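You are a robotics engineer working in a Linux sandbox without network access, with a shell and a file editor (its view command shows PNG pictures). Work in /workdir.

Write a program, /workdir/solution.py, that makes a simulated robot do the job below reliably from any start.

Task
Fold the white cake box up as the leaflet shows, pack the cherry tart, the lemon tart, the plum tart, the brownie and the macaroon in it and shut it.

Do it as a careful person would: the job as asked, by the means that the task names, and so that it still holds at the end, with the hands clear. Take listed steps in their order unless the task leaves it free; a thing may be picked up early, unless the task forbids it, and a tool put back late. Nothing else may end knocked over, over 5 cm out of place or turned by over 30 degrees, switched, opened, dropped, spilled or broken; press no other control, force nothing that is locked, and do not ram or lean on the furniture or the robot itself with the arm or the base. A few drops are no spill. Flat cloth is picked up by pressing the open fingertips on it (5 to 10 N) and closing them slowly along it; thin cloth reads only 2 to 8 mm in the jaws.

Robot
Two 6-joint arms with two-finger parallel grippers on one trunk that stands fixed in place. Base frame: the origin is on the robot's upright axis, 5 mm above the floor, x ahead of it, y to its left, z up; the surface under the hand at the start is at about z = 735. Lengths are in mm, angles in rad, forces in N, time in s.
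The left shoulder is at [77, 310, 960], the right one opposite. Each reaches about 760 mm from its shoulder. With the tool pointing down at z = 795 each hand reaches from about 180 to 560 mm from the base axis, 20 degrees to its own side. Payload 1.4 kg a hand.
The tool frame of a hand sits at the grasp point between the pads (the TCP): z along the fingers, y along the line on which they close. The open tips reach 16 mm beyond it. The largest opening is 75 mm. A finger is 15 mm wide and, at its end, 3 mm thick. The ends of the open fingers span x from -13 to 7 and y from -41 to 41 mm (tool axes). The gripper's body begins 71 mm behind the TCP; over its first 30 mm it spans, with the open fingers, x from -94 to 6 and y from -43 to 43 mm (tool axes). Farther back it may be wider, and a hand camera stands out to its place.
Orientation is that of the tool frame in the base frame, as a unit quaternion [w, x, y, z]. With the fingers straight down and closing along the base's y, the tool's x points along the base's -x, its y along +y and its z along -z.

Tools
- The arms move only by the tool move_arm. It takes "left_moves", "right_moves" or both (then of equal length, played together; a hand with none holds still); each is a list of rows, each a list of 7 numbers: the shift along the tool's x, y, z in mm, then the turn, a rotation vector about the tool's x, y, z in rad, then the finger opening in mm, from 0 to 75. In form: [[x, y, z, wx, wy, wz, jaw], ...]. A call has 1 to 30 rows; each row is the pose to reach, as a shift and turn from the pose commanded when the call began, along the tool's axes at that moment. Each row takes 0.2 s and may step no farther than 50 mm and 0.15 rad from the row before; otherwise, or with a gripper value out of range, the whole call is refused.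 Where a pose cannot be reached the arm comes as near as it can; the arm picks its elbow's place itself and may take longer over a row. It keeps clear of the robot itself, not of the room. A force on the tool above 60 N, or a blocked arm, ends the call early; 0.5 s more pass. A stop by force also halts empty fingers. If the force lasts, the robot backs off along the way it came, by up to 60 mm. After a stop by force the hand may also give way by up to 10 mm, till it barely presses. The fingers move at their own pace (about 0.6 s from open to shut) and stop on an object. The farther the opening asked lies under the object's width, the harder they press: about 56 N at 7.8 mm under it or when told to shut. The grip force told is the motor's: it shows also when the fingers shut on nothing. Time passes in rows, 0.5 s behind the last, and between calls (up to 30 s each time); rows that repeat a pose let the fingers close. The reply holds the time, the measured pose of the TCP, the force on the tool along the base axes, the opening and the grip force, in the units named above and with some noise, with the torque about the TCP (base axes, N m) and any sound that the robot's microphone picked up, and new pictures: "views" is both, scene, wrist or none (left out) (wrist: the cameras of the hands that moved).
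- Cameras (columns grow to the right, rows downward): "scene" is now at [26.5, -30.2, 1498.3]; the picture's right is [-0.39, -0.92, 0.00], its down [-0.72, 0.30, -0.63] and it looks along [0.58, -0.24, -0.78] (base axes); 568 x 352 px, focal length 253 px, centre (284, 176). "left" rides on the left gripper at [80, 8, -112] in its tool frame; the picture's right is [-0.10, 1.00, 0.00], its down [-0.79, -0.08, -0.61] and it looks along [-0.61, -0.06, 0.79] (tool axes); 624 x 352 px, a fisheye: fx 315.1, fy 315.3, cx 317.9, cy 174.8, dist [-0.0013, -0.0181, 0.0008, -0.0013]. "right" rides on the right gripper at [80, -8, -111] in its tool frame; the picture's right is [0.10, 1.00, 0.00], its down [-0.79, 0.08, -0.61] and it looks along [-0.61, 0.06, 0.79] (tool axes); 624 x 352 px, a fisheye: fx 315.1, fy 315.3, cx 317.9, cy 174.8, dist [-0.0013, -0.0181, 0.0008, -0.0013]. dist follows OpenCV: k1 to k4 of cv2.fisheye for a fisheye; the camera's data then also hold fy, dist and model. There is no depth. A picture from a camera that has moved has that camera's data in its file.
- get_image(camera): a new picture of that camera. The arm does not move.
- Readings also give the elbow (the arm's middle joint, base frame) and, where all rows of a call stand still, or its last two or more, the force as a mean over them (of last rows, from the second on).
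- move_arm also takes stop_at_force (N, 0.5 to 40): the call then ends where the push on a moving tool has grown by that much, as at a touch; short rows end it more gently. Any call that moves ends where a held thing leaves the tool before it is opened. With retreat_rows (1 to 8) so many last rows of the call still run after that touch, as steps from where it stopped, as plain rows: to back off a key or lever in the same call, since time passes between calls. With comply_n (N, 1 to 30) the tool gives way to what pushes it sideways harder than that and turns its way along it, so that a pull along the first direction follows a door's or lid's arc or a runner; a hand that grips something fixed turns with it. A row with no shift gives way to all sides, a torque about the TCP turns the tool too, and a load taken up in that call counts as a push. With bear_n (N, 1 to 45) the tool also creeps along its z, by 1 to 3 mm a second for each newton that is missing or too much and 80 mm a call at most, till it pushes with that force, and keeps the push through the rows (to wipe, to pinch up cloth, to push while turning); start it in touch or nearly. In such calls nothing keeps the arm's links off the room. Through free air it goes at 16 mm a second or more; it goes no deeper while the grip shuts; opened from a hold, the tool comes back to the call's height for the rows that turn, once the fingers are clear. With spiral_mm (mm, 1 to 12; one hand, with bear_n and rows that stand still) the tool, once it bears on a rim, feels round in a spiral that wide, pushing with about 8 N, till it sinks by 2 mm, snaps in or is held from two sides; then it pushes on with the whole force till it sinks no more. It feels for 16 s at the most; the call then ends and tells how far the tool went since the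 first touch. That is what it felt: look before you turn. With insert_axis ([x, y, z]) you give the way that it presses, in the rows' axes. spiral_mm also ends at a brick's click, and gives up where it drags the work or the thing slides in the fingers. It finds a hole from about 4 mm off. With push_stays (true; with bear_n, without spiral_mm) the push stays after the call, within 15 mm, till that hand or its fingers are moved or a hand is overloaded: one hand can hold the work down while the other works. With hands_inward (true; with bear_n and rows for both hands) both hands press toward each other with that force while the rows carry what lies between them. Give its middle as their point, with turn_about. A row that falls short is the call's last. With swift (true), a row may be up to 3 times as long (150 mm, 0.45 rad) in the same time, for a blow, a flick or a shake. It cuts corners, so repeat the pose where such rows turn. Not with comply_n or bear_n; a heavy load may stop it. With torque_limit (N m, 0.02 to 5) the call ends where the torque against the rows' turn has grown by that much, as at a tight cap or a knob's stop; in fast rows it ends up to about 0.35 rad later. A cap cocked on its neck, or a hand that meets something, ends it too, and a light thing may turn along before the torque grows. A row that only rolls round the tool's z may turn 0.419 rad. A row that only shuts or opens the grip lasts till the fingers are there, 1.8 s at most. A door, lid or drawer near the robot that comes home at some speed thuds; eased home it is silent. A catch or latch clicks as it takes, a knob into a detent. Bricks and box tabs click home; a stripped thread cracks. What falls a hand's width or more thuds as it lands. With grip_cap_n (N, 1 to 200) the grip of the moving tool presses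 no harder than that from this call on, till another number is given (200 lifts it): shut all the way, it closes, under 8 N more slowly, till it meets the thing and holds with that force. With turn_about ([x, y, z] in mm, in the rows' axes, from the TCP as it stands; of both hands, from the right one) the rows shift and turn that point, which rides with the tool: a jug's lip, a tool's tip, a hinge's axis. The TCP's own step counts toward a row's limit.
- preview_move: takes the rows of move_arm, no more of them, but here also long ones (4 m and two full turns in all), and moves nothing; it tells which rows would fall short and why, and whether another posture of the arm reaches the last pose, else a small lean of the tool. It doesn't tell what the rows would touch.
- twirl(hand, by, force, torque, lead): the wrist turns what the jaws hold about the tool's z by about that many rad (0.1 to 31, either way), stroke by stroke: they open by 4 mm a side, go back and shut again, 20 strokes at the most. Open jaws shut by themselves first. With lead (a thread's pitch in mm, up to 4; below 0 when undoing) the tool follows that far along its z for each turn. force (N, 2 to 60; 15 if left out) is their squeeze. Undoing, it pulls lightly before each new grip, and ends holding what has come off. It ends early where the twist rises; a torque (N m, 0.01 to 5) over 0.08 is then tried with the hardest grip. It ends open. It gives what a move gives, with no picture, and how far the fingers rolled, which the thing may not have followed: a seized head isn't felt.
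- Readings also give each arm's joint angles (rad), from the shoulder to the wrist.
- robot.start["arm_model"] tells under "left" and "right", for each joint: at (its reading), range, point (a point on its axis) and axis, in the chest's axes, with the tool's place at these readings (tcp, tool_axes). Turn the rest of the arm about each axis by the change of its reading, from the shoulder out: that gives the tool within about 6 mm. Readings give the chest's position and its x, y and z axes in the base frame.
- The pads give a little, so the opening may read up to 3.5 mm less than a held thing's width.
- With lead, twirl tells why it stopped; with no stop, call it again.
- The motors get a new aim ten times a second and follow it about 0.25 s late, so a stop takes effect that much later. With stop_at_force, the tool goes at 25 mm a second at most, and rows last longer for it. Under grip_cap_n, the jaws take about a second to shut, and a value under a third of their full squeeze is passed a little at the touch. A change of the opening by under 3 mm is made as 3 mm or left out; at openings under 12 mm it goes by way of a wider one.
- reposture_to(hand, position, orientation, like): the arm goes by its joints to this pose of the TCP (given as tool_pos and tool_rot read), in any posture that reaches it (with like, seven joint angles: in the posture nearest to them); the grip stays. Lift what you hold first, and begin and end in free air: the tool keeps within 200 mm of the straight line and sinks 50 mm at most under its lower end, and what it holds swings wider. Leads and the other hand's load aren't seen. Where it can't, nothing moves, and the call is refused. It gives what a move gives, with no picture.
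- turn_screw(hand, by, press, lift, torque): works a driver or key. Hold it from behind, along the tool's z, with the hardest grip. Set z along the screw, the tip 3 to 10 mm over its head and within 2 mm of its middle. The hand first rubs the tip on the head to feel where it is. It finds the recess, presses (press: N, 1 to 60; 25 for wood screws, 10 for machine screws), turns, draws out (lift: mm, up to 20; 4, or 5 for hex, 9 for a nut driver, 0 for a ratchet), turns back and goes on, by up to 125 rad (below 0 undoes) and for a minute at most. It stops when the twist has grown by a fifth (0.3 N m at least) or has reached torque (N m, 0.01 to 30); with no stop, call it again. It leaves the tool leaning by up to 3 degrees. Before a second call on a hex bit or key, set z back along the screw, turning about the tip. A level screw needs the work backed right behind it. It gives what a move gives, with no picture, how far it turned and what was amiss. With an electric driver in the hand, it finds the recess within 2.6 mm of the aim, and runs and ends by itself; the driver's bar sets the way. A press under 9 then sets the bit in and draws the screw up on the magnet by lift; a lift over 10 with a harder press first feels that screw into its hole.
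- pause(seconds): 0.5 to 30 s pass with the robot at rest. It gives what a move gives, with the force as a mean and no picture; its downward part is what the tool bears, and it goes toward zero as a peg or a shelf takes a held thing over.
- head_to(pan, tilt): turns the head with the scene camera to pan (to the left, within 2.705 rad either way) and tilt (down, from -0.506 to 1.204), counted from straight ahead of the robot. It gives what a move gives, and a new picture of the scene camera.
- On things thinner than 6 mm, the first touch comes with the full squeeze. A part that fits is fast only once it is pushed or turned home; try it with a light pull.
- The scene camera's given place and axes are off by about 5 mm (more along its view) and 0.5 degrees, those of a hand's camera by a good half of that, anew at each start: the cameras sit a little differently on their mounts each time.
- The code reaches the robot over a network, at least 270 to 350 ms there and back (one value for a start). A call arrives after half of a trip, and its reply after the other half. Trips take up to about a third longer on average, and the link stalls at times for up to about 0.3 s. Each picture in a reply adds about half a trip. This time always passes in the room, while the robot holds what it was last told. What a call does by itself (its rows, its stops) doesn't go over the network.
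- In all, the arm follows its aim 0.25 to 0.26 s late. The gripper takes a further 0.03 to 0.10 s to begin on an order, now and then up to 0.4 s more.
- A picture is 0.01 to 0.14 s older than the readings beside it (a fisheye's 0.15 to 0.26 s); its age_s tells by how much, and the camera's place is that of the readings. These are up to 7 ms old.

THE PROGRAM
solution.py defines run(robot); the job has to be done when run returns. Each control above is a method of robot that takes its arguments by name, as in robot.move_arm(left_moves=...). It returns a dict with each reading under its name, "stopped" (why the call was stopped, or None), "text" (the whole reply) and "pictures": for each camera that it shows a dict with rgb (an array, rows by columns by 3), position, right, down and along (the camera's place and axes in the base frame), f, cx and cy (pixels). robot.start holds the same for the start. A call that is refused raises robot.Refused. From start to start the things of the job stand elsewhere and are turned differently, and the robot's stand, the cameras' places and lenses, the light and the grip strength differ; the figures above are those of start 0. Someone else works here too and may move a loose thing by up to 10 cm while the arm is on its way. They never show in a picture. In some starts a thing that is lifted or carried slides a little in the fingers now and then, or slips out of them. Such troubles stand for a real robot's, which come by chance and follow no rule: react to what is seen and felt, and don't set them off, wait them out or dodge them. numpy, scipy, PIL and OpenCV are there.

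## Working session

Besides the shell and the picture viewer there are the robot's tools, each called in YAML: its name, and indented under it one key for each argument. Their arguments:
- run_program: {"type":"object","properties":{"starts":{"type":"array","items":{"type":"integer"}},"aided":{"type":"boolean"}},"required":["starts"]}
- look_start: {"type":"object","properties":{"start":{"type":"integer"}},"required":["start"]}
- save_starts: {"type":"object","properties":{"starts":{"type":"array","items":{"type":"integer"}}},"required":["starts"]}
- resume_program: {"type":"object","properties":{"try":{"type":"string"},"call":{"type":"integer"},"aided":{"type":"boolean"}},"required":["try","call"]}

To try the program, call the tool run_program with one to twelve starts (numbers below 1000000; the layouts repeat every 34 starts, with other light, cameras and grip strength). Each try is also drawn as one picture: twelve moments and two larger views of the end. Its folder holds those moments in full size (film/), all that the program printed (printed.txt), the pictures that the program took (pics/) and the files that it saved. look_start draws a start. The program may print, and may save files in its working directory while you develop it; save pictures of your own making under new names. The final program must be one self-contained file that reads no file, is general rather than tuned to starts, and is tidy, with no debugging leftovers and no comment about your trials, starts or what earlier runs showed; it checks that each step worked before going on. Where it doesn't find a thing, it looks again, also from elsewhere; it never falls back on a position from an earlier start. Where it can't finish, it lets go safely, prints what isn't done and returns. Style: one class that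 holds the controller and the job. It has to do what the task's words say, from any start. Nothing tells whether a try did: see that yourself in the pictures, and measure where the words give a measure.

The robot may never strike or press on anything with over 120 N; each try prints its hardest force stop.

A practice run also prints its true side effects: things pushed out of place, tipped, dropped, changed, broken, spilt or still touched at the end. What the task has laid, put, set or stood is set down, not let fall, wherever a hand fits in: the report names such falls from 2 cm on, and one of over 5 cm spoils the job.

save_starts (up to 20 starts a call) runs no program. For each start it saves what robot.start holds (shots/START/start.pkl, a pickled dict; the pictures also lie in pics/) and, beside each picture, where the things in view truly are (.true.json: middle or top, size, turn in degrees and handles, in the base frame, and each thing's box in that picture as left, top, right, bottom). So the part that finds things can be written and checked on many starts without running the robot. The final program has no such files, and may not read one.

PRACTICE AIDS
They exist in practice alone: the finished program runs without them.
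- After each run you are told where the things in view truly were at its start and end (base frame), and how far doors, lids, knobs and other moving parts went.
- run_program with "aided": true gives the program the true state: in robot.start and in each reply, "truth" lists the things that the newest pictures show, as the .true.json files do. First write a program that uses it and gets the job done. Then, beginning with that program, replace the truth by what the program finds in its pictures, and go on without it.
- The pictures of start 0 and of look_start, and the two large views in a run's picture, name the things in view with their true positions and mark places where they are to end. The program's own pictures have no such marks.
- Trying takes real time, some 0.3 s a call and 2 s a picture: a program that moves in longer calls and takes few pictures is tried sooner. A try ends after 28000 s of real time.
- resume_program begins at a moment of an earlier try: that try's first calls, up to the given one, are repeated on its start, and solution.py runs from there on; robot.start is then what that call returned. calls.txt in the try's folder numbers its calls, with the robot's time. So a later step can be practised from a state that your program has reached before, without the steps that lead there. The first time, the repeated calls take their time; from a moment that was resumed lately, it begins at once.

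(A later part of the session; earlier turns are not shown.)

```bash
cd /workdir && cat dev/p1_arm.py
```

```text
class CakeBoxPacker:
    def __init__(self, robot):
        self.robot = robot
        self.reading = dict(robot.start)
        self.chest = np.array([0, 0, robot.start['chest position'][2]])
        self.mount = {hand: np.zeros(3) for hand in HANDS}
        self.x = np.zeros(35 + len(NAMES))
        offsets = [.015, .025, .025, .035, .035, .05]
        self.P = np.diag(np.r_[[300, 300, 12, .001, .001, 2], offsets, SLACK_SD, offsets, SLACK_SD,
                               [5, 5, 7, .009, .009, .009], [.01] * (len(NAMES) - 1)] ** 2)
        self.x[[*PLACE, 2]] = *WORKPLACE, 740.
        self.aim, self.goal = {}, {}
        for hand in HANDS:
            self.aim[hand], self.goal[hand] = self.joints(hand), Way(self.tool(hand), 75.)
        self.rims = self.rim_points()
        self.skin = self.skin_points()
        self.hulls = [ConvexHull(part).equations for part in [FINGER] + BODY]
        self.scenery = {}
        self.table = self.free = np.full(GRID.shape[:2], 100, np.float32)
        self.calibrated = set()
        self.board = np.zeros(GRID.shape[:2], bool)
        self.white, self.loose, self.packed = {}, {}, {}
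        self.clicks = self.failures = 0

    # ------------------------------------------------------------------ kinematics

    def forward(self, hand, q):
        """The tool's pose at these joint angles, the Jacobian, and a point on each joint's axis."""
        R, t = np.eye(3), self.chest
        points, axes = np.empty((6, 3)), np.empty((6, 3))
        for i in range(6):
            points[i], axes[i] = R @ AXIS_POINTS[i] + t, R @ AXES[i]
            R = R @ rotation(AXES[i] * q[i])
            t = points[i] - R @ AXIS_POINTS[i]
        mirror = MIRROR[hand]
        tool = mirror @ pose(R, t) @ TOOL @ mirror
        points, axes = apply(mirror, points), apply(mirror, axes) * mirror[1, 1]
        return tool, np.vstack([np.cross(axes, tool[:3, 3] - points).T, axes.T]), points

    def solve(self, hand, target, leeway=0.):
        """The joint readings that truly put the tool at the target; None if there are none."""
        M = MIRROR[hand] @ nudged(target, -self.x[SLACK[hand]]) @ MIRROR[hand] @ inverse(TOOL)
        wrist = apply(M, AXIS_POINTS[5]) - self.chest - AXIS_POINTS[0]
        swing = np.arctan2(wrist[1], wrist[0])
        R = rotation(-swing * UP) @ M[:3, :3]
        pitch, bend, roll = np.arctan2(R[0, 1], R[2, 1]), np.arccos(np.clip(R[1, 1], -1, 1)), np.arctan2(R[1, 0], -R[1, 2])
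        pitch = (pitch + np.pi / 2) % (2 * np.pi) - np.pi / 2
        out, up = np.hypot(*wrist[:2]) - 20 - 74 * np.sin(pitch), wrist[2] - 74 * np.cos(pitch)
        upper, fore, kink = 264., np.hypot(60, 245), np.arctan2(60, 245)
        cosine = (out ** 2 + up ** 2 - upper ** 2 - fore ** 2) / (2 * upper * fore)
        if abs(cosine) > 1:
            return None
        elbow = np.arccos(cosine)
        shoulder = np.arctan2(out, up) - np.arctan2(fore * np.sin(elbow), upper + fore * cosine)
        q = np.array([swing, shoulder, elbow + kink, pitch - shoulder - elbow - kink, bend, roll]) - self.x[OFFSETS[hand]]
        return q if np.all((q > SPAN[0] - leeway) & (q < SPAN[1] + leeway)) else None

    def joints(self, hand):
        return np.delete(self.reading[hand + '_joint angles'], 2)

    def read_tool(self, hand):
        return pose(self.forward(hand, self.joints(hand))[0][:3, :3], self.reading[hand + '_tool_pos'])

    def tool(self, hand, x=None):
        """Where the tool truly is, as far as the filter knows."""
        x = self.x if x is None else x
        q = self.joints(hand)
        bent = gap(self.forward(hand, q)[0], self.forward(hand, q + x[OFFSETS[hand]])[0])
        return nudged(nudged(self.read_tool(hand), bent), x[SLACK[hand]])

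    # ------------------------------------------------------------------ motion

    def call(self, name, **arguments):
        before = {hand: self.read_tool(hand) for hand in HANDS}
        reply = getattr(self.robot, name)(**arguments)
        self.reading.update(reply)
        self.clicks += sum(line.count('click') for line in reply['text'].splitlines() if line.startswith('heard'))
        for hand in HANDS:
            moved = gap(before[hand], self.read_tool(hand))
            keep = np.exp(-np.linalg.norm(moved[:3]) / 200 - np.linalg.norm(moved[3:]))
            part = SLACK[hand]
            self.x[part] *= keep
            self.P[part] *= keep
            self.P[:, part] *= keep
            self.P[part, part] += np.diag((1 - keep ** 2) * SLACK_SD ** 2)
        return reply

    def rows(self, hand, ways, speed):
        """Waypoints cut into steps of one row each."""
        rows, here = [], self.goal[hand]
        for way in ways:
            way = way._replace(jaw=here.jaw if way.jaw is None else way.jaw)
            twist, stride = gap(here.pose, way.pose), .2 * (way.speed or speed)
            count = int(np.ceil(max(np.linalg.norm(twist[:3]) / min(stride, 40), np.abs(way.push - here.push)[:3].max() / 8,
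                                    np.linalg.norm(twist[3:]) / min(.12, stride / 120), 1)))
            rows += [Way(nudged(here.pose, twist * share), way.jaw, here.push + (way.push - here.push) * share)
                     for share in np.arange(1, count + 1) / count]
            here = way
        return rows

    def give(self, hand, q, push):
        """How far the soft joints give under a push."""
        return push @ self.forward(hand, q)[1] / STIFFNESS if push.any() else np.zeros(6)

    def sprung(self, hand, q, push):
        """The command under which the joints rest at q and exert the push, or as much of it as they may."""
        give = self.give(hand, q, push)
        return q + give * MOST_GIVE / max(MOST_GIVE, *np.abs(give))

    def aims(self, hand, rows):
        """The joint angles to command for the rows, each joint led by its friction."""
        aims, at, lead = [], self.joints(hand), 0.
        for row in rows:
            q = self.solve(hand, row.pose, leeway=.1)
            if q is None:
                raise Trouble(f'the {hand} arm cannot reach a pose')
            want = np.clip((q - at) / .003, -1, 1)
            lead = np.where(np.abs(want) > .1, want, .6 * lead)
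            at = np.clip(at, q + (lead - 1) * JOINT_LAG, q + (lead + 1) * JOINT_LAG)
            aims.append(self.sprung(hand, q, row.push) + lead * JOINT_LAG)
        return np.clip(aims, SPAN[0] + .004, SPAN[1] - .004)

    def move(self, speed=200., hold=0, views=None, grip=None, **ways):
        """Takes one or both hands through their waypoints, and holds the last for some rows."""
        rows = {hand: self.rows(hand, way, speed) for hand, way in ways.items()}
        count = max(map(len, rows.values())) + hold
        rows = {hand: own + own[-1:] * (count - len(own)) for hand, own in rows.items()}
        aims = {hand: np.vstack([self.aim[hand], self.aims(hand, own)]) for hand, own in rows.items()}
        poses = {hand: [self.forward(hand, q)[0] for q in own] for hand, own in aims.items()}
        places = [0.]
        for k in range(count):
            size = np.max([np.linalg.norm(gap(own[k], own[k + 1]).reshape(2, 3), axis=1) / [48, .144] for own in poses.values()])
            places += list(np.linspace(k, k + 1, int(size) + 2)[1:])
        for first in range(1, len(places), 30):
            part = places[first:first + 30]
            arguments = {'views': views} if views and part[-1] == count else {}
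            if grip:
                arguments['grip_cap_n'] = grip
            sent = {hand: np.transpose([np.interp(part, range(count + 1), own) for own in aims[hand].T]) for hand in rows}
            for hand in rows:
                back = inverse(self.forward(hand, self.aim[hand])[0])
                moves = [back @ self.forward(hand, q)[0] for q in sent[hand]]
                arguments[hand + '_moves'] = [[*map(float, M[:3, 3]), *map(float, rotvec(M[:3, :3])),
                                               float(rows[hand][int(np.ceil(place)) - 1].jaw)] for M, place in zip(moves, part)]
            reply = self.call('move_arm', **arguments)
            for hand in rows:
                self.aim[hand], self.goal[hand] = sent[hand][-1], rows[hand][int(np.ceil(part[-1])) - 1]
            if reply['stopped'] or 'out of reach' in reply['text']:
                for hand in rows:
                    self.aim[hand], self.goal[hand] = self.joints(hand), Way(self.tool(hand), self.goal[hand].jaw)
                raise Trouble(f"a move ended early ({reply['stopped'] or 'out of reach'})")
        return reply

    # ------------------------------------------------------------------ keeping clear

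    @staticmethod
    def skin_points():
        """Points all over the flat blank, for each panel."""
        skin = {}
        for name, (_, _, _, outline) in PANELS.items():
            low, high = np.min(outline, 0) + .5, np.max(outline, 0) - .5
            grid = np.stack(np.meshgrid(*(np.linspace(a, b, int((b - a) / 11) + 2) for a, b in zip(low, high))), -1)
            grid = grid.reshape(-1, 2)[inside(outline, grid.reshape(-1, 2))]
            skin[name] = np.c_[grid, np.full(len(grid), CARD / 2)]
        return skin

    def box_points(self, x=None):
        box = self.box(x)
        return np.vstack([apply(box @ M, self.skin[name]) for name, M in self.panel_poses(x).items()])

    def arm_points(self, hand, way=None):
        """Points all over a hand and points along its arm's links: as they are now, or at a waypoint."""
        q = self.joints(hand) if way is None else self.solve(hand, way.pose, leeway=.1)
        tool, _, joints = self.forward(hand, q + self.x[OFFSETS[hand]])
        finger = FILLED[0] + [0, (way or self.goal[hand]).jaw / 2, 0]
        return (apply(tool, np.vstack([finger, finger * [1, -1, 1], *FILLED[1:]])),
                np.linspace(joints[1:4], joints[2:5], 6).reshape(-1, 3))

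    def clearance(self, hand, way, points, other=None):
        """How far a hand and its arm stay from the points, the trunk and the other arm (at a waypoint, if given)."""
        q = self.solve(hand, way.pose, leeway=.1)
        if q is None:
            return -1000.
        other_parts, other_links = self.arm_points(OTHER[hand], other)
        local = apply(inverse(way.pose), np.vstack([points, other_parts]))
        local = local[np.abs(local - [0, 0, -87]).max(1) < 170]
        finger = np.c_[local[:, 0], np.abs(local[:, 1]) - way.jaw / 2, local[:, 2]]
        room = [(own @ hull[:, :3].T + hull[:, 3]).max(1).min(initial=60)
                for own, hull in zip([finger] + [local] * len(BODY), self.hulls)]
        parts, links = self.arm_points(hand, way)
        high = points[points[:, 2] > links[:, 2].min() - 110]
        room += [cdist(links, high).min(initial=110) - 50, cdist(links, other_links).min() - 100,
                 cdist(links, other_parts).min() - 55, cdist(parts, other_links).min() - 55]
        parts = apply(self.forward(hand, self.sprung(hand, q, way.push))[0], np.vstack(self.hand_parts(way.jaw)))
        room.append(np.maximum(parts[:, 0] - 178, np.minimum(parts[:, 2] - self.chest[2] + 50, parts[:, 0] - 110)).min())
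        return min(room)

    def ease(self, hand, way):
        """How far a waypoint lies inside the arm's reach, roughly in mm."""
        q = self.solve(hand, way.pose)
        if q is None:
            return -1000.
        both = np.array([q, self.sprung(hand, q, way.push)])
        to_stretch = 516 * (1 - np.cos((both[:, 2].min() - .24) / 2))
        to_stops = np.minimum(both - SPAN[0], SPAN[1] - both) - [.03, .03, .03, .03, .08, .03]
        return min(1.5 * (to_stretch - 2), 300 * to_stops.min(), 23 + 130 * (MOST_GIVE - np.abs(self.give(hand, q, way.push)).max()))

    def room(self, hand, ways, points, other=None):
        """The least ease and clearance along waypoints, and table under the fingertips where they press down.

        The other hand is taken to be parked, or at the waypoint given.
        """
        least = 1000.
        for way in ways:
            least = min(least, self.ease(hand, way))
            if way.push[2] < -10:
                tips = apply(way.pose, TIP + np.outer([-.5, .5], [0, way.jaw, 0]))
                least = min(least, sample(self.table, cells(tips)[None]).min())
            if least < 0:
                return least
        for way in ways:
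            least = min(least, self.clearance(hand, way, points, other or PARKED[OTHER[hand]]))
            if least < 0:
                break
        return least

    def roomiest(self, options, room):
        """The first option with ample room (a later one after failures), else the one with the most: its room and itself."""
        best, ample = (-1000., None), 0
        for option in options:
            own = room(option)
            if own > min(best[0], AMPLE):
                best = (own, option)
            ample += own > AMPLE
            if ample > self.failures:
                break
        return best

    def obstacles(self, box=True):
        points = np.vstack([np.zeros((0, 3)), *self.scenery.values(), *([self.box_points(), self.contents()] if box else [])])
        return points[points[:, 2] > self.x[2] + 6]

    def lifted(self, hand, M, height):
        """The pose raised, and drawn in towards the shoulder as far as its reach needs."""
        inward = unit((apply(MIRROR[hand], AXIS_POINTS[0]) - M[:3, 3]) * [1, 1, 0])
        for shift in (0, 1, -1, 2, -2, 3, 4, 6):
            raised = pose(p=height * (UP + shift * inward / 8)) @ M
            if not height or self.ease(hand, Way(raised)) > 0:
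                return raised
        return None

    def route(self, hand, target, jaw):
        """Waypoints up, across and down to the target that keep as clear of everything as can be."""
        here, points, routes = self.goal[hand], self.obstacles(), []
        for level in self.x[2] + np.array([45, 90, 140, 200, 260, 320]):
            ends = [self.lifted(hand, M, max(0., level - M[2, 3])) for M in (here.pose, target)]
            a, b = (None if M is None else self.solve(hand, M, leeway=.1) for M in ends)
            if a is None or b is None:
                continue
            across = [Way(nudged(self.forward(hand, q + self.x[OFFSETS[hand]])[0], self.x[SLACK[hand]]), jaw)
                      for q in np.linspace(a, b, int(np.abs(b - a).max() / .08) + 2)]
            lowest = min(apply(way.pose, np.vstack(self.hand_parts(jaw)))[:, 2].min() for way in across) - self.x[2]
            room = min(lowest, *(self.clearance(hand, way, points) for way in across))
            routes.append((room, [Way(ends[0], here.jaw), *across[1:], Way(target, jaw, speed=120)]))
            if room > 18:
                break
        room, ways = max(routes, key=lambda route: route[0], default=(-1, None))
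        if room < 0:
            raise Trouble(f'there is no clear way for the {hand} hand')
        return ways

    def travel(self, hand, target, jaw=None, **options):
        jaw = self.goal[hand].jaw if jaw is None else jaw
        return self.move(**{hand: self.route(hand, target, jaw)}, **options)

    def park(self, *hands):
        for hand in hands:
            if np.abs(gap(self.goal[hand].pose, PARKED[hand].pose)).max() > .01:
                self.travel(hand, PARKED[hand].pose, 75., grip=200)

    @staticmethod
    def downward(hand, point, roll=0., lean=0.):
        """Axes of a hand over a point: its camera turned by roll from the shoulder's side, its fingers leaning away."""
        out = unit((point - apply(MIRROR[hand], AXIS_POINTS[0])) * [1, 1, 0])
        across = np.cross(UP, out)
        return about(across, -lean) @ about(UP, roll) @ np.array([-out, across, -UP]).T

    def vantage(self, hand, point, distance, rolls=(0, 40, -40, 80, -80)):
        """A clear pose from which the hand's camera sees the point, just above the fingertips."""
        points = self.obstacles()
        for lean in (0, 15, -15, 30, 45, 58):
            for roll in rolls:
                R = self.downward(hand, point, roll, lean)
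                M = pose(R, point - R @ ([80, 0, -112] + distance * unit([-.52, 0, 1])))
                if self.room(hand, [Way(M, 75.)], points) > 12:
                    return M
        raise Trouble(f'the {hand} camera cannot be brought to look at a place')
```

```bash
cd /workdir && cat dev/p6_pack.py
```

```text
    # ------------------------------------------------------------------ finding the pastries

    def learn_white(self, view):
        """Notes the colour in which a camera shows the empty floor of the box."""
        floor = apply(self.box(), self.skin['floor'])[None, :, :2]
        rgb, shown = self.from_above(view, floor, self.x[2] + CARD)
        if shown.mean() > .3:
            self.white.setdefault(view[0], np.median(rgb[shown], 0))

    def looks(self, view, kind):
        """For each pixel its colour, and how much that is like a pastry's: from -1 to 1, and 0 where it is hidden."""
        name, picture, _, mask = view
        red, green, blue = np.log((cv2.GaussianBlur(picture['rgb'].astype(np.float32), (0, 0), .7) + 8) / (self.white[name] + 8)).T
        colour = np.array([red - green, green - blue, (red + green + blue) / 3]).T
        odds = {each: (1 + (((colour - mean) / spread) ** 2).sum(2) / 12) ** -7.5 / np.prod(spread)
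                for each, (mean, spread) in COLOURS.items()}
        likeness = ((2 * odds[kind] + sum(odds[each] for each in IN_GLARE.get(kind, ()))) / (sum(odds.values()) + .02) - 1) * (1 - mask)
        return np.dstack([colour, np.pad(likeness[1:-1, 1:-1], 1)]).astype(np.float32)

    def spot(self, view, kind, places):
        """How well a pastry shows at the best of the places (x, y, z, yaw), and that place made exact."""
        looks, camera = self.looks(view, kind), self.camera(*view[:2])

        def pixels(points):
            return project(view[1], apply(inverse(camera), points))

        def merits(spots, near):
            face = PASTRIES[kind].face @ about(UP, near[3]).T
            rim = face[ConvexHull(pixels(near[:3] + face), qhull_options='QJ').vertices]
            rim, middle = finer([*rim, rim[0]], 32 // len(rim) or 1)[1:], (rim.max(0) + rim.min(0)) / 2
            rings = np.array([sample(looks, pixels(spots[:, None] + middle + scale * (rim - middle)))
                              for scale in (.35, .7, .86, .95, 1.05, 1.14, 1.3, 1.6)])
            patch = (rings[:4, ..., 3] - rings[4:, ..., 3]).mean((0, 2)) / 2
            edge = np.linalg.norm((rings[3] - rings[4]) * [2, 2, 1, 0], axis=2)
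            return patch * (.6 + .8 * (edge / (edge + .5)).mean(1))

        likeness = sample(cv2.blur(looks[..., 3], (5, 5)), pixels(places[None, :, :3] + PASTRIES[kind].face.mean(0)))[0]
        places = places[np.argsort(-likeness)[:1500]]
        best = places[merits(places[:, :3], np.median(places[:30], 0)).argmax()]
        axes = np.array([[1, 0, 0], [0, 1, 0], 3 * unit(best[:3] + 15 * UP - camera[:3, 3]) * (view[0] != 'scene')])
        level, shifts = best[2], np.array(list(product((0, -1, 1, -2, 2), repeat=3))) @ axes
        for size in (3, 1.5, 1.5, .7):
            spots, trials = best[:3] + size * shifts, []
            for turn in range(-4, 5) if kind == 'brownie' else [0]:
                near = best + [0, 0, 0, 3.5 * size * turn]
                merit = merits(spots, near) - ((spots[:, 2] - level) / 30) ** 2
                trials.append((merit.max(), np.r_[spots[merit.argmax()], near[3]]))
            merit, best = max(trials, key=lambda trial: trial[0])
        return merit, best

    def contents(self):
        """Points all over the pastries that are in the box."""
        return apply(self.box(), np.vstack([np.zeros((0, 3)), *self.packed.values()]))

    @staticmethod
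    def pastry_points(kind, place):
        return apply(pose(about(UP, place[3]), place[:3]), filled(PASTRIES[kind].body))

    def in_box(self, places):
        return np.all(np.abs((places[..., :2] - self.x[:2]) @ self.box()[:2, :2]) < PANELS['floor'][3][1], -1)

    def note_pastry(self, kind, place):
        self.loose.pop(kind, None)
        if self.in_box(place):
            self.packed[kind] = apply(inverse(self.box()), self.pastry_points(kind, place))
        else:
            self.loose[kind] = place

    def find_pastries(self, view):
        """Looks all over the table for the pastries that are not yet known to be in the box."""
        level = self.x[2] + np.where(self.in_box(GRID), CARD, BOARD * self.board)
        places, self.loose = np.dstack([GRID, level, 0 * level])[self.table > 0], {}
        for kind in PASTRIES:
            if kind not in self.packed:
                taken = np.vstack([self.contents(), *(self.pastry_points(*item) for item in self.loose.items())])
                merit, place = self.spot(view, kind, places[cdist(places[:, :2], taken[::3, :2]).min(1, initial=99) > 12])
                if merit > .17:
                    self.note_pastry(kind, place)

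    def find_near(self, hand, reply, kind, place):
        """Finds a pastry exactly in a hand's picture, close to where it should be."""
        places = np.array([[dx, dy, 0, 0] for dx, dy in product(range(-36, 37, 4), repeat=2)]) + place
        merit, found = self.spot(self.views({hand: reply['pictures'][hand]})[0], kind, places)
        if merit < .3 or np.linalg.norm(found[:2] - place[:2]) > 25:
            raise Trouble(f'the {kind} is not where it was')
        self.note_pastry(kind, found)

    # ------------------------------------------------------------------ packing

    @staticmethod
    def gripping(grasp, height=0., jaw=0.):
        R = about(UP, grasp.heading) @ about([0, 1, 0], -grasp.pitch) @ np.diag([-1., 1, -1])
        return Way(pose(R, grasp[:3] + (11 + grasp.pitch / 12 + height) * UP) @ pose(p=5 * UP - TIP), float(jaw))

    def carrying(self, start, end):
        """Waypoints that take a held pastry up from one grasp and across to above another."""
        return [self.gripping(Grasp(*grasp)._replace(z=self.x[2] + CARRY)) for grasp in np.linspace(start, end, 7)]

    @staticmethod
    def grasps(hand, place, pitch, step):
        """Grasps at a place (x, y, z, yaw), a step apart in heading; those that point away from the shoulder first."""
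        out = place[:3] - apply(MIRROR[hand], AXIS_POINTS[0])
        natural = np.degrees(np.arctan2(out[1], out[0]))
        turns = np.arange(-180, 180, step) + (place[3] - natural) % step
        return [Grasp(*place[:3], natural + turn, pitch) for turn in sorted(turns, key=abs) if abs(turn) < 110]

    def grasp_room(self, hand, grasp, jaw, points):
        """The room for a hand at a pastry, where little has to do."""
        ways = [self.gripping(grasp, height, jaw) for height in (0, 25, 55)]
        return 2.5 * min(self.room(hand, ways, points), apply(ways[0].pose, np.vstack(BODY))[:, 2].min() - self.x[2])

    def pack_stances(self, kind):
        """The hand, its grasp of a pastry where that lies, and its grasp where it sets it down in the box."""
        if kind not in self.loose:
            return AMPLE, None
        place, box, chosen = self.loose[kind], self.box(), {}
        board = np.insert(GRID[self.board & (np.linalg.norm(GRID - place[:2], axis=2) > 60)][::5], 2, self.x[2] + BOARD, 1)
        points = np.vstack([self.scenery['standing'], self.box_points(), self.contents(), board,
                            *(self.pastry_points(*item) for item in self.loose.items() if item[0] != kind)])
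        points = points[points[:, 2] > self.x[2] + 6]
        berths = apply(box, np.insert(np.array(BERTHS, float), 2, CARD, 1))
        berths = berths[cdist(berths[:, :2], self.contents()[:, :2]).min(1, initial=99) > 29]

        def room(option):
            hand, pitch = option
            least, start = self.roomiest(self.grasps(hand, place, pitch, 90 if kind == 'brownie' else 15),
                                         lambda grasp: self.grasp_room(hand, grasp, PASTRIES[kind].width + 24, points))
            if least < 0:
                return least

            def end_room(end):
                own = self.grasp_room(hand, end, PASTRIES[kind].width + 12, points)
                return own if own < 0 else min(own, 2.5 * self.room(hand, self.carrying(start, end), points))

            own, end = self.roomiest((grasp for berth in berths[:len(PASTRIES) - len(self.packed)] for grasp in self.grasps(
                hand, np.r_[berth, np.degrees(self.x[5])], min(pitch, 48), 30)), end_room)
            chosen[option] = (hand, start, end)
            return min(least, own)

        least, option = self.roomiest(product(HANDS, (25, 35, 15, 44, 5, 52, 59)), room)
        return least, chosen.get(option)

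    def take(self, kind):
        """Looks at a pastry from ever closer and grips it. Returns the hand and the grasps, as pack_stances does."""
        for height in (50, 30, 30, 30, 30):
            room, choice = self.pack_stances(kind)
            if room < 0 or choice is None:
                raise Trouble(f'no hand gets at the {kind}')
            hand, start, _ = choice
            at = partial(self.gripping, start, jaw=PASTRIES[kind].width + 24)
            off = np.linalg.norm(gap(self.goal[hand].pose, at(30).pose) * [1, 1, 1, 40, 40, 40])
            if off < 12:
                self.move(**{hand: [at(30), at(0), at(0), at(0, jaw=0)]}, speed=80, hold=8, grip=2.5)
                if not -11 < self.reading[hand + '_gripper_width'] - PASTRIES[kind].width < 8:
                    raise Trouble(f'the jaws did not close on the {kind}')
                return choice
            self.calibrate(hand)
            self.park(OTHER[hand])
            ways = [at(height)] if off < 45 else self.route(hand, at(height).pose, at(height).jaw)
            self.find_near(hand, self.move(**{hand: ways}, hold=2, views='wrist'), kind, self.loose[kind])
        raise Trouble(f'the {kind} keeps moving')

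    def set_down(self, hand, kind, grasp):
        at = partial(self.gripping, grasp)
        self.move(**{hand: [self.carrying(grasp, grasp)[0], at(10), at(-2)._replace(speed=25)]}, speed=80, hold=1)
        jaw = PASTRIES[kind].width + 12
        return self.move(**{hand: [at(0, jaw)] * 6 + [at(40, jaw), at(52, 70)]}, speed=80, hold=2, views='wrist')

    def pack(self, kind, _):
        """Takes a pastry from wherever it lies now and sets it down in the box."""
        self.park(*HANDS)
        reply = self.call('get_image', camera='scene')
        self.see(reply)
        self.find_pastries(self.views(reply['pictures'])[0])
        if kind in self.loose:
            hand, start, end = self.take(kind)
            berth = apply(inverse(self.box()), end[:3])
            reply = self.move(**{hand: self.carrying(start, end)}, speed=110, hold=2, views='both')
            if self.reading[hand + '_gripper_width'] < 18:
                raise Trouble(f'the {kind} slipped out of the jaws')
            try:
                self.see(reply)
                if np.linalg.norm(apply(self.box(), berth) - end[:3]) > 25:
                    raise Trouble('the box has moved')
            except Trouble:
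                self.move(**{hand: self.carrying(end, start)}, speed=110)
                self.set_down(hand, kind, start)
                raise
            end = Grasp(*apply(self.box(), berth), *end[3:])
            self.find_near(hand, self.set_down(hand, kind, end), kind, np.array(end[:4]))
        if kind not in self.packed:
            raise Trouble(f'the {kind} is not to be seen')
```

```bash
cd /workdir && cat dev/p2_see.py dev/p3_survey.py
```

```text
    # ------------------------------------------------------------------ the box's model

    def box(self, x=None):
        return nudged(np.eye(4), np.r_[(self.x if x is None else x)[:5], 0]) @ pose(
            rotation(UP * (self.x if x is None else x)[5]))

    def angle(self, name):
        return self.x[CREASE[name]]

    def panel_poses(self, x=None):
        """Each panel's pose in the box frame."""
        x = self.x if x is None else x
        poses = {'floor': np.eye(4)}
        for name in NAMES[1:]:
            parent, point, away, _ = PANELS[name]
            point = np.array([*point, CARD / 2])
            R = rotation(np.array([away[1], -away[0], 0]) * np.radians(x[CREASE[name]]))
            poses[name] = poses[parent] @ pose(R, point - R @ point)
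        return poses

    @staticmethod
    def carried(name):
        """Indices of a panel and of all that hang on it."""
        return [NAMES.index(name)] + [i for other in NAMES if PANELS[other][0] == name
                                      for i in CakeBoxPacker.carried(other)]

    @staticmethod
    def rim_points():
        """Points round each panel: its index, u, v, the outward normal and the panel beyond (-1 at a cut edge)."""
        rows = []
        for index, name in enumerate(NAMES):
            for outline in [PANELS[name][3]] + SLOTS * (name == 'floor'):
                outline = np.array(outline, float)
                for a, b in zip(outline, np.roll(outline, -1, 0)):
                    count = int(np.linalg.norm(b - a) / 4 + .1)
                    normal = unit([b[1] - a[1], a[0] - b[0]])
                    points = a + np.outer((np.arange(count) + .5) / max(count, 1), b - a)
                    beyond = np.full(count, -1)
                    for i, other in enumerate(NAMES):
                        beyond[inside(PANELS[other][3], points + .5 * normal) & (i != index)] = i
                    rows += [(index, *point, *normal, i) for point, i in zip(points, beyond)]
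        return np.array(rows)

    def visible_rims(self, eye, x):
        """The cut edges and outlining creases that an eye sees, in the box frame: panel index, point, normal, tangent."""
        poses = np.array(list(self.panel_poses(x).values()))
        eyes = np.array([apply(inverse(M), eye) for M in poses])
        over = eyes[:, 2] > CARD / 2
        index, beyond = self.rims[:, [0, 5]].astype(int).T
        rims = self.rims[(beyond < 0) | (eyes[index, 2] < -5) & over[beyond]]
        index = rims[:, 0].astype(int)
        flat = np.c_[rims[:, 1:3], CARD * over[index]]
        sight = unit(eyes[index] - flat)
        facing = (sight[:, :2] * rims[:, 3:5]).sum(1) > 0
        points = np.einsum('nij,nj->ni', poses[index, :3, :3], flat) + poses[index, :3, 3]
        normals = np.einsum('nij,nj->ni', poses[index, :3, :3], np.c_[rims[:, 3:5], facing * (.5 - over[index]) * 2])
        seen = facing | (np.abs(sight[:, 2]) > .08)
        for i, name in enumerate(NAMES):
            local = apply(inverse(poses[i]), points)
            t = (eyes[i, 2] - CARD / 2) / (eyes[i, 2] - local[:, 2] + 1e-9)
            behind = np.flatnonzero((t > 0) & (t < .997) & (index != i) & seen)
            hits = eyes[i] + t[behind, None] * (local[behind] - eyes[i])
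            seen[behind[inside(PANELS[name][3], hits)]] = False
        return index[seen], points[seen], normals[seen], np.cross(poses[index, :3, 2], normals)[seen]

    # ------------------------------------------------------------------ seeing

    def camera(self, name, picture, x=None):
        """A camera's true pose."""
        x = self.x if x is None else x
        axes = np.transpose([picture['right'], picture['down'], picture['along']])
        told = pose(Rotation.from_matrix(axes).as_matrix(), picture['position'])
        if name == 'scene':
            return nudged(told, x[SLACK[name]])
        return self.tool(name, x) @ pose(p=self.mount[name]) @ inverse(self.read_tool(name)) @ told

    @staticmethod
    def hand_parts(jaw):
        """Convex parts of a hand, in its tool frame."""
        return [(FINGER + [0, jaw / 2, 0]) * [1, s, 1] for s in (1, -1)] + BODY

    def hidden(self, name, picture):
        """The pixels that the robot itself covers."""
        mask = np.zeros(picture['rgb'].shape[:2], np.uint8)
        to_camera = inverse(self.camera(name, picture))
        for hand in HANDS:
            parts = self.hand_parts(self.reading[hand + '_gripper_width'])
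            parts = [apply(self.tool(hand), part) for part in (parts[:3] if hand == name else parts)]
            if hand != name:
                points = self.forward(hand, self.joints(hand))[2]
                ball = corners((-36, -36, -36), (36, 36, 36))
                parts += [np.vstack([a + ball, b + ball]) for a, b in zip(points[:-1], points[1:])]
            for part in parts:
                part = apply(to_camera, part)
                share = np.linspace(0, 1, 4)[:, None, None, None]
                part = (part[:, None] * share + part[None] * (1 - share)).reshape(-1, 3)
                part = part[part[:, 2] > 20]
                if len(part) > 2:
                    pixels = np.clip(project(picture, part), -3000, 3000).astype(np.int32)
                    cv2.fillConvexPoly(mask, cv2.convexHull(pixels), 1)
        grow = 5 if name == 'scene' else 11
        return cv2.dilate(mask, np.ones((grow, grow), np.uint8)).astype(np.float32)

    @staticmethod
    def whiteness(picture):
        rgb = picture['rgb'].astype(np.float32)
        return np.log(cv2.GaussianBlur((rgb.min(2) + rgb.mean(2)) / 2, (0, 0), .7) + 60)

    def view_of_rims(self, name, picture, mask, x):
        """The rim points in a picture: panel index, base-frame point, pixel, outward pixel normal, weight."""
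        camera, box = self.camera(name, picture, x), self.box(x)
        index, points, normals, tangents = self.visible_rims(apply(inverse(box), camera[:3, 3]), x)
        to_camera = inverse(camera) @ box
        local = apply(to_camera, points)
        pixels = project(picture, local)
        along = project(picture, apply(to_camera, points + tangents)) - pixels
        across = unit(np.c_[along[:, 1], -along[:, 0]])
        across *= np.sign(((project(picture, apply(to_camera, points + normals)) - pixels) * across).sum(1))[:, None]
        keep = np.all((pixels > 3) & (pixels < np.array(mask.shape[::-1]) - 4), 1) & (unit(local)[:, 2] > .5)
        keep[keep] = mask[pixels[keep, 1].astype(int), pixels[keep, 0].astype(int)] == 0
        weight = np.minimum(1, np.linalg.norm(along, axis=1) * 4 / 3)
        return index[keep], apply(box, points[keep]), pixels[keep], across[keep], weight[keep]

    @staticmethod
    def edges_near(white, mask, pixels, across, reach):
        """For each pixel the way to the nearest good drop from card to background, and its strength."""
        steps = np.arange(-reach - 2, reach + 3.)
        line = pixels[:, None] + steps[None, :, None] * across[:, None]
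        aside = 1.5 * np.c_[-across[:, 1], across[:, 0]][:, None]
        profile = (sample(white, line) + sample(white, line + aside) + sample(white, line - aside)) / 3
        drop = (profile[:, :-2] - profile[:, 2:]) * (sample(mask, line)[:, 1:-1] == 0)
        peak = (drop[:, 1:-1] >= drop[:, :-2]) & (drop[:, 1:-1] > drop[:, 2:])
        merit = peak * np.minimum(drop[:, 1:-1], .2) * (1 - .5 * (steps[2:-2] / reach) ** 2)
        best, row = merit.argmax(1), np.arange(len(pixels))
        a, b, c = drop[row, best], drop[row, best + 1], drop[row, best + 2]
        way = steps[2:-2][best] + np.clip(.5 * (a - c) / (a - 2 * b + c - 1e-9), -.5, .5)
        return way, np.clip((b - .04) / .08, 0, 1) * (merit.max(1) > 0)

    def edge_jacobian(self, name, picture, x, index, points, pixels, across):
        """How far each rim pixel moves along its normal for each part of the state."""
        camera, box = self.camera(name, picture, x), self.box(x)
        to_camera = inverse(camera)
        slope = np.stack([((project(picture, apply(to_camera, points + .1 * e)) - pixels) * across).sum(1) * 10
                          for e in np.eye(3)], 1)
        J = np.zeros((len(points), len(x)))
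        J[:, BOX] = np.c_[slope, np.cross(points - box[:3, 3], slope)]
        centre = camera[:3, 3] if name == 'scene' else self.tool(name, x)[:3, 3]
        J[:, SLACK[name]] = -np.c_[slope, np.cross(points - centre, slope)]
        if name != 'scene':
            J[:, OFFSETS[name]] = J[:, SLACK[name]] @ self.forward(name, self.joints(name))[1]
        for crease, M in list(self.panel_poses(x).items())[1:]:
            _, point, away, _ = PANELS[crease]
            axis, point = (box @ M)[:3, :3] @ [away[1], -away[0], 0], apply(box @ M, [*point, CARD / 2])
            swing = (np.cross(axis, points - point) * slope).sum(1) * np.pi / 180
            J[:, CREASE[crease]] = swing * np.isin(index, self.carried(crease))
        return J

    def fit(self, views, x, reaches, skip=()):
        """Fits the state to the card's edges in the views, starting from x and leaving out the panels to skip.

        Returns the state, its covariance, and for each panel the weight of its rim that was found and in view.
        """
        prior = np.linalg.inv(self.P)
        tally = np.zeros((2, len(NAMES)))
        for reach in reaches:
            parts = []
            for name, picture, white, mask in views:
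                index, points, pixels, across, weight = self.view_of_rims(name, picture, mask, x)
                if len(index):
                    near = max(2, reach // 3) if name == 'scene' else reach
                    way, strength = self.edges_near(white, mask, pixels, across, near)
                    J = self.edge_jacobian(name, picture, x, index, points, pixels, across)
                    parts.append((J, way, strength, weight * ~np.isin(index, skip), index, np.full(len(way), near)))
            if not parts:
                return self.x, self.P, tally
            J, way, strength, weight, index, near = (np.concatenate(part) for part in zip(*parts))
            step = np.zeros(len(x))
            for share in (1, 1 / 2, 1 / 3, 1 / 4, 1 / 4):
                w = strength * weight / (1 + ((way - J @ step) / (share * near + .3)) ** 2) ** 2 / np.maximum(2, near / 2) ** 2
                information = J.T @ (J * w[:, None]) + prior
                step = np.linalg.solve(information, J.T @ (w * way) - prior @ (x - self.x))
            x = x + step
        found = (strength > .2) & (np.abs(way - J @ step) < 1.5)
        tally = np.array([np.bincount(index, weight * found, len(NAMES)), np.bincount(index, weight, len(NAMES))])
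        return x, np.linalg.inv(information), tally

    def views(self, pictures):
        return [(name, picture, self.whiteness(picture), self.hidden(name, picture))
                for name, picture in pictures.items()]

    def loosen(self, shift=0., turn=0., **creases):
        """Tells the filter that the box may have slid, or that creases are near new angles: name=(angle, spread)."""
        self.P[PLACE, PLACE] += np.array([shift, shift, np.radians(turn)]) ** 2
        for name, (angle, spread) in creases.items():
            i = CREASE[name]
            self.P[i] = self.P[:, i] = 0
            self.x[i], self.P[i, i] = angle, spread ** 2

    def scan(self, views, x, name):
        """The angle of a crease at which the edges of what it carries show best."""
        def merit(angle):
            trial, total = x.copy(), -((angle - x[CREASE[name]]) / 40) ** 2
            trial[CREASE[name]] = angle
            for camera, picture, white, mask in views:
                index, _, pixels, across, weight = self.view_of_rims(camera, picture, mask, trial)
                own = np.isin(index, self.carried(name))
                if own.any():
                    way, strength = self.edges_near(white, mask, pixels[own], across[own], 4)
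                    total += weight[own] @ (strength * np.exp(-way ** 2 / (1.5 if camera == 'scene' else 6)) - .3)
            return total

        return max(np.arange(0., 111, 2), key=merit)

    @staticmethod
    def sound(tally):
        """Whether enough of the edges that should show were found."""
        return tally[0].sum() > max(25, .62 * tally[1].sum())

    def see(self, reply, *changed):
        """Updates the filter from a reply's pictures, after the named creases have changed."""
        views = self.views(reply['pictures'])
        skip = [index for name in changed for index in self.carried(name)]
        self.loosen(4, 2)
        for name in NAMES[1:]:
            self.P[CREASE[name], CREASE[name]] += 2. * (self.angle(name) > FLAT)
        x, _, tally = self.fit(views, self.x, (24, 16, 10, 6, 4), skip)
        scene = [view for view in views if view[0] == 'scene']
        if scene and tally[0].sum() < .75 * tally[1].sum():
            self.loosen(50, 20)
            for start in self.likely_states(scene[0], self.x[5] + np.radians(np.arange(-45, 46, 3)))[:2]:
                start = self.fit(scene, start, (12, 6), skip)[0]
                other, _, count = self.fit(views, start, (12, 8, 6, 4), skip)
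                if count.sum(1) @ [1, -.5] > tally.sum(1) @ [1, -.5]:
                    x, tally = other, count
        for name in changed:
            x[CREASE[name]] = self.scan(views, x, name)
            self.loosen(**{name: (x[CREASE[name]], 4)})
        x, P, tally = self.fit(views, x, (6, 4, 3))
        if not self.sound(tally):
            raise Trouble('the box does not look as it should')
        self.x, self.P = x, P
        return tally

    @staticmethod
    def apex_near(picture, pixel, reach):
        """The end of the dark finger that points up towards this pixel, and its contrast."""
        left, top = np.round(pixel).astype(int) - reach
        grey = cv2.resize(picture['rgb'][top:top + 2 * reach + 8, left:left + 2 * reach + 1].astype(np.float32).mean(2), None,
                          fx=4, fy=4, interpolation=cv2.INTER_CUBIC)
        dark, light = np.percentile(grey[-12:], 8), np.percentile(grey[:4 * reach], 25)
        count, labels = cv2.connectedComponents((grey < (dark + light) / 2).astype(np.uint8))
        rows, columns = np.nonzero(labels == np.bincount(labels[-1], labels[-1] > 0, count).argmax())
        end = [columns[rows <= rows.min() + 8].mean() + .5, rows.min()]
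        return np.array([left, top]) + np.array(end) / 4 - .5, (light - dark) * (rows.min() > 0)

    def find_fingertips(self, hand, picture):
        """Learns where the camera sits against the fingertips, from a picture of them over the white card."""
        self.mount[hand] = np.zeros(3)
        to_camera = inverse(self.camera(hand, picture)) @ self.tool(hand)
        tips = np.array([[6.5, s * (self.reading[hand + '_gripper_width'] / 2 + 1.9), 16] for s in (1, -1)])
        pixels = project(picture, apply(to_camera, tips))
        seen, contrast = zip(*(self.apex_near(picture, self.apex_near(picture, pixel, 28)[0], 12) for pixel in pixels))
        J = np.stack([(project(picture, apply(to_camera, tips - e)) - pixels).ravel() for e in np.eye(3)], 1)
        off = (seen - pixels).ravel()
        mount = np.linalg.solve(J.T @ J + .04 * np.eye(3), J.T @ off)
        good = min(contrast) > 40 and np.abs(J @ mount - off).max() < 1.8 and np.abs(mount).max() < 15
        self.mount[hand] = mount * good
        return good

    def calibrate(self, hand):
        """Learns a hand's true pose from two looks at the box, before that hand first works."""
        if hand in self.calibrated:
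            return
        self.park(OTHER[hand])
        found, brightest = False, self.robot.start['pictures'][hand]['rgb']
        spot = min(apply(self.box(), [[0, -110, 0], [0, 0, 0]]), key=lambda point: np.linalg.norm(point - PARKED[hand].pose[:3, 3]))
        looks = [(205, (0, 40, -40, 80, -80)), (260, (70, -70, 40, -40, 0)), (190, (-30, 30, 0)), (200, (30, 60, -60, 0))]
        for count, (distance, rolls) in enumerate(looks):
            if found and count > 1:
                break
            reply = self.travel(hand, self.vantage(hand, spot, distance, rolls), 75., hold=2, views='both')
            brightest = np.maximum(brightest, reply['pictures'][hand]['rgb'])
            found = found or self.find_fingertips(hand, {**reply['pictures'][hand], 'rgb': brightest})
            self.see(reply)
            self.learn_white(self.views({hand: reply['pictures'][hand]})[0])
        self.calibrated.add(hand)

    # ------------------------------------------------------------------ the table and what is on it

    def from_above(self, view, places, height):
        """A picture's colours at places on a level plane, and which of the places it shows."""
        name, picture, _, mask = view
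        local = apply(inverse(self.camera(name, picture)), np.dstack([places, np.full(places.shape[:2], height)]))
        pixels = project(picture, local)
        shown = np.all((pixels > 1) & (pixels < np.array(mask.shape[::-1]) - 2), -1) & (unit(local)[..., 2] > .5)
        return sample(picture['rgb'].astype(np.float32), pixels), shown & (sample(mask, pixels) == 0)

    def likely_states(self, view, yaws):
        """For each yaw the state in which the box's outline best matches the scene's edges, the best first."""
        rgb, shown = self.from_above(view, GRID, self.x[2] + CARD)
        slope = -np.dstack(np.gradient(self.whiteness({'rgb': rgb}))) * shown[..., None]
        slope = cv2.GaussianBlur(slope / np.maximum(np.linalg.norm(slope, axis=2, keepdims=True), .05), (0, 0), 1.)
        found = []
        for yaw in yaws:
            x = self.x.copy()
            x[5] = yaw
            eye, level = apply(inverse(self.box(x)), view[1]['position']), self.box(x)[:2, :3].T
            _, points, normals, _ = self.visible_rims(eye, x)
            points = eye + (points - eye) * (eye[2] - CARD) / (eye[2] - points[:, 2:])
            kernel = np.zeros((201, 201, 2), np.float32)
            np.add.at(kernel, tuple(np.clip(np.round(points @ level / CELL + 100), 0, 200).astype(int).T), normals @ level)
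            match = sum(cv2.filter2D(slope[..., i], -1, kernel[..., i], borderType=cv2.BORDER_CONSTANT) for i in (0, 1))
            x[:2] = GRID.reshape(-1, 2)[match.argmax()]
            found.append((match.max() / len(points), x))
        return [x for _, x in sorted(found, key=lambda item: -item[0])]

    def map_table(self, view):
        """Finds the table's top, the pastry board and whatever else stands on the table."""
        rgb, shown = self.from_above(view, GRID, self.x[2])
        blank = np.zeros(shown.shape, bool)
        blank[tuple(np.clip(cells(self.box_points())[:, ::-1].round(), 0, np.array(blank.shape) - 1).astype(int).T)] = True
        blank = grown(blank, 3)
        tint = np.log(cv2.GaussianBlur(rgb, (0, 0), .8) + 6)
        red, green, blue = np.moveaxis(tint - np.median(tint[blank & shown], 0), 2, 0)
        greenness = green - .7 * red - .3 * blue
        bare = opened((greenness > .5 * np.percentile(greenness[grown(blank, 8) & ~blank & shown], 65)) & shown, 2)
        bare &= largest_patch(grown(bare, 2) | blank)
        top = convex(bare)
        board = convex(largest_patch(opened((red - green > .15) & top, 2)))
        if not board.any():
            raise Trouble('the pastry board is not to be seen')
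        standing = opened(top & shown & ~bare & ~blank & ~grown(board, 3), 6)
        self.board, self.table, self.free = board, depth(top), depth(~board & ~standing & (GRID[..., 0] > 130))
        foot = GRID[standing & grown(~standing, 1) & (GRID[..., 0] < 850)][::4]
        leaning_back = [[*place + .35 * z * unit(place), self.x[2] + z] for place in foot for z in range(10, 280, 30)]
        self.scenery = {'standing': np.reshape(leaning_back, (-1, 3)),
                        'board': np.insert(GRID[::3, ::3][board[::3, ::3]], 2, self.x[2] + 36, 1)}

    def survey(self):
        """Parks the arms, finds the flat blank and maps the table, turning the head if need be."""
        self.move(speed=250, **{hand: [Way(self.forward(hand, q)[0], 75.) for q in np.linspace(
            self.joints(hand), self.solve(hand, PARKED[hand].pose), 12)] for hand in HANDS})
        for pan in (-.15, -.5, .25):
            views = self.views(self.call('head_to', pan=pan, tilt=1.)['pictures'])
            x, P, tally = self.fit(views, self.likely_states(views[0], np.radians(np.arange(0, 360, 3)))[0], (12, 9, 6, 6))
            if self.sound(tally):
                self.x, self.P = x, P
                self.map_table(views[0])
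                self.calibrate('right')
                self.map_table(views[0])
                self.learn_white(views[0])
                self.find_pastries(views[0])
                return
        raise Trouble('the flat box is not to be seen')
```

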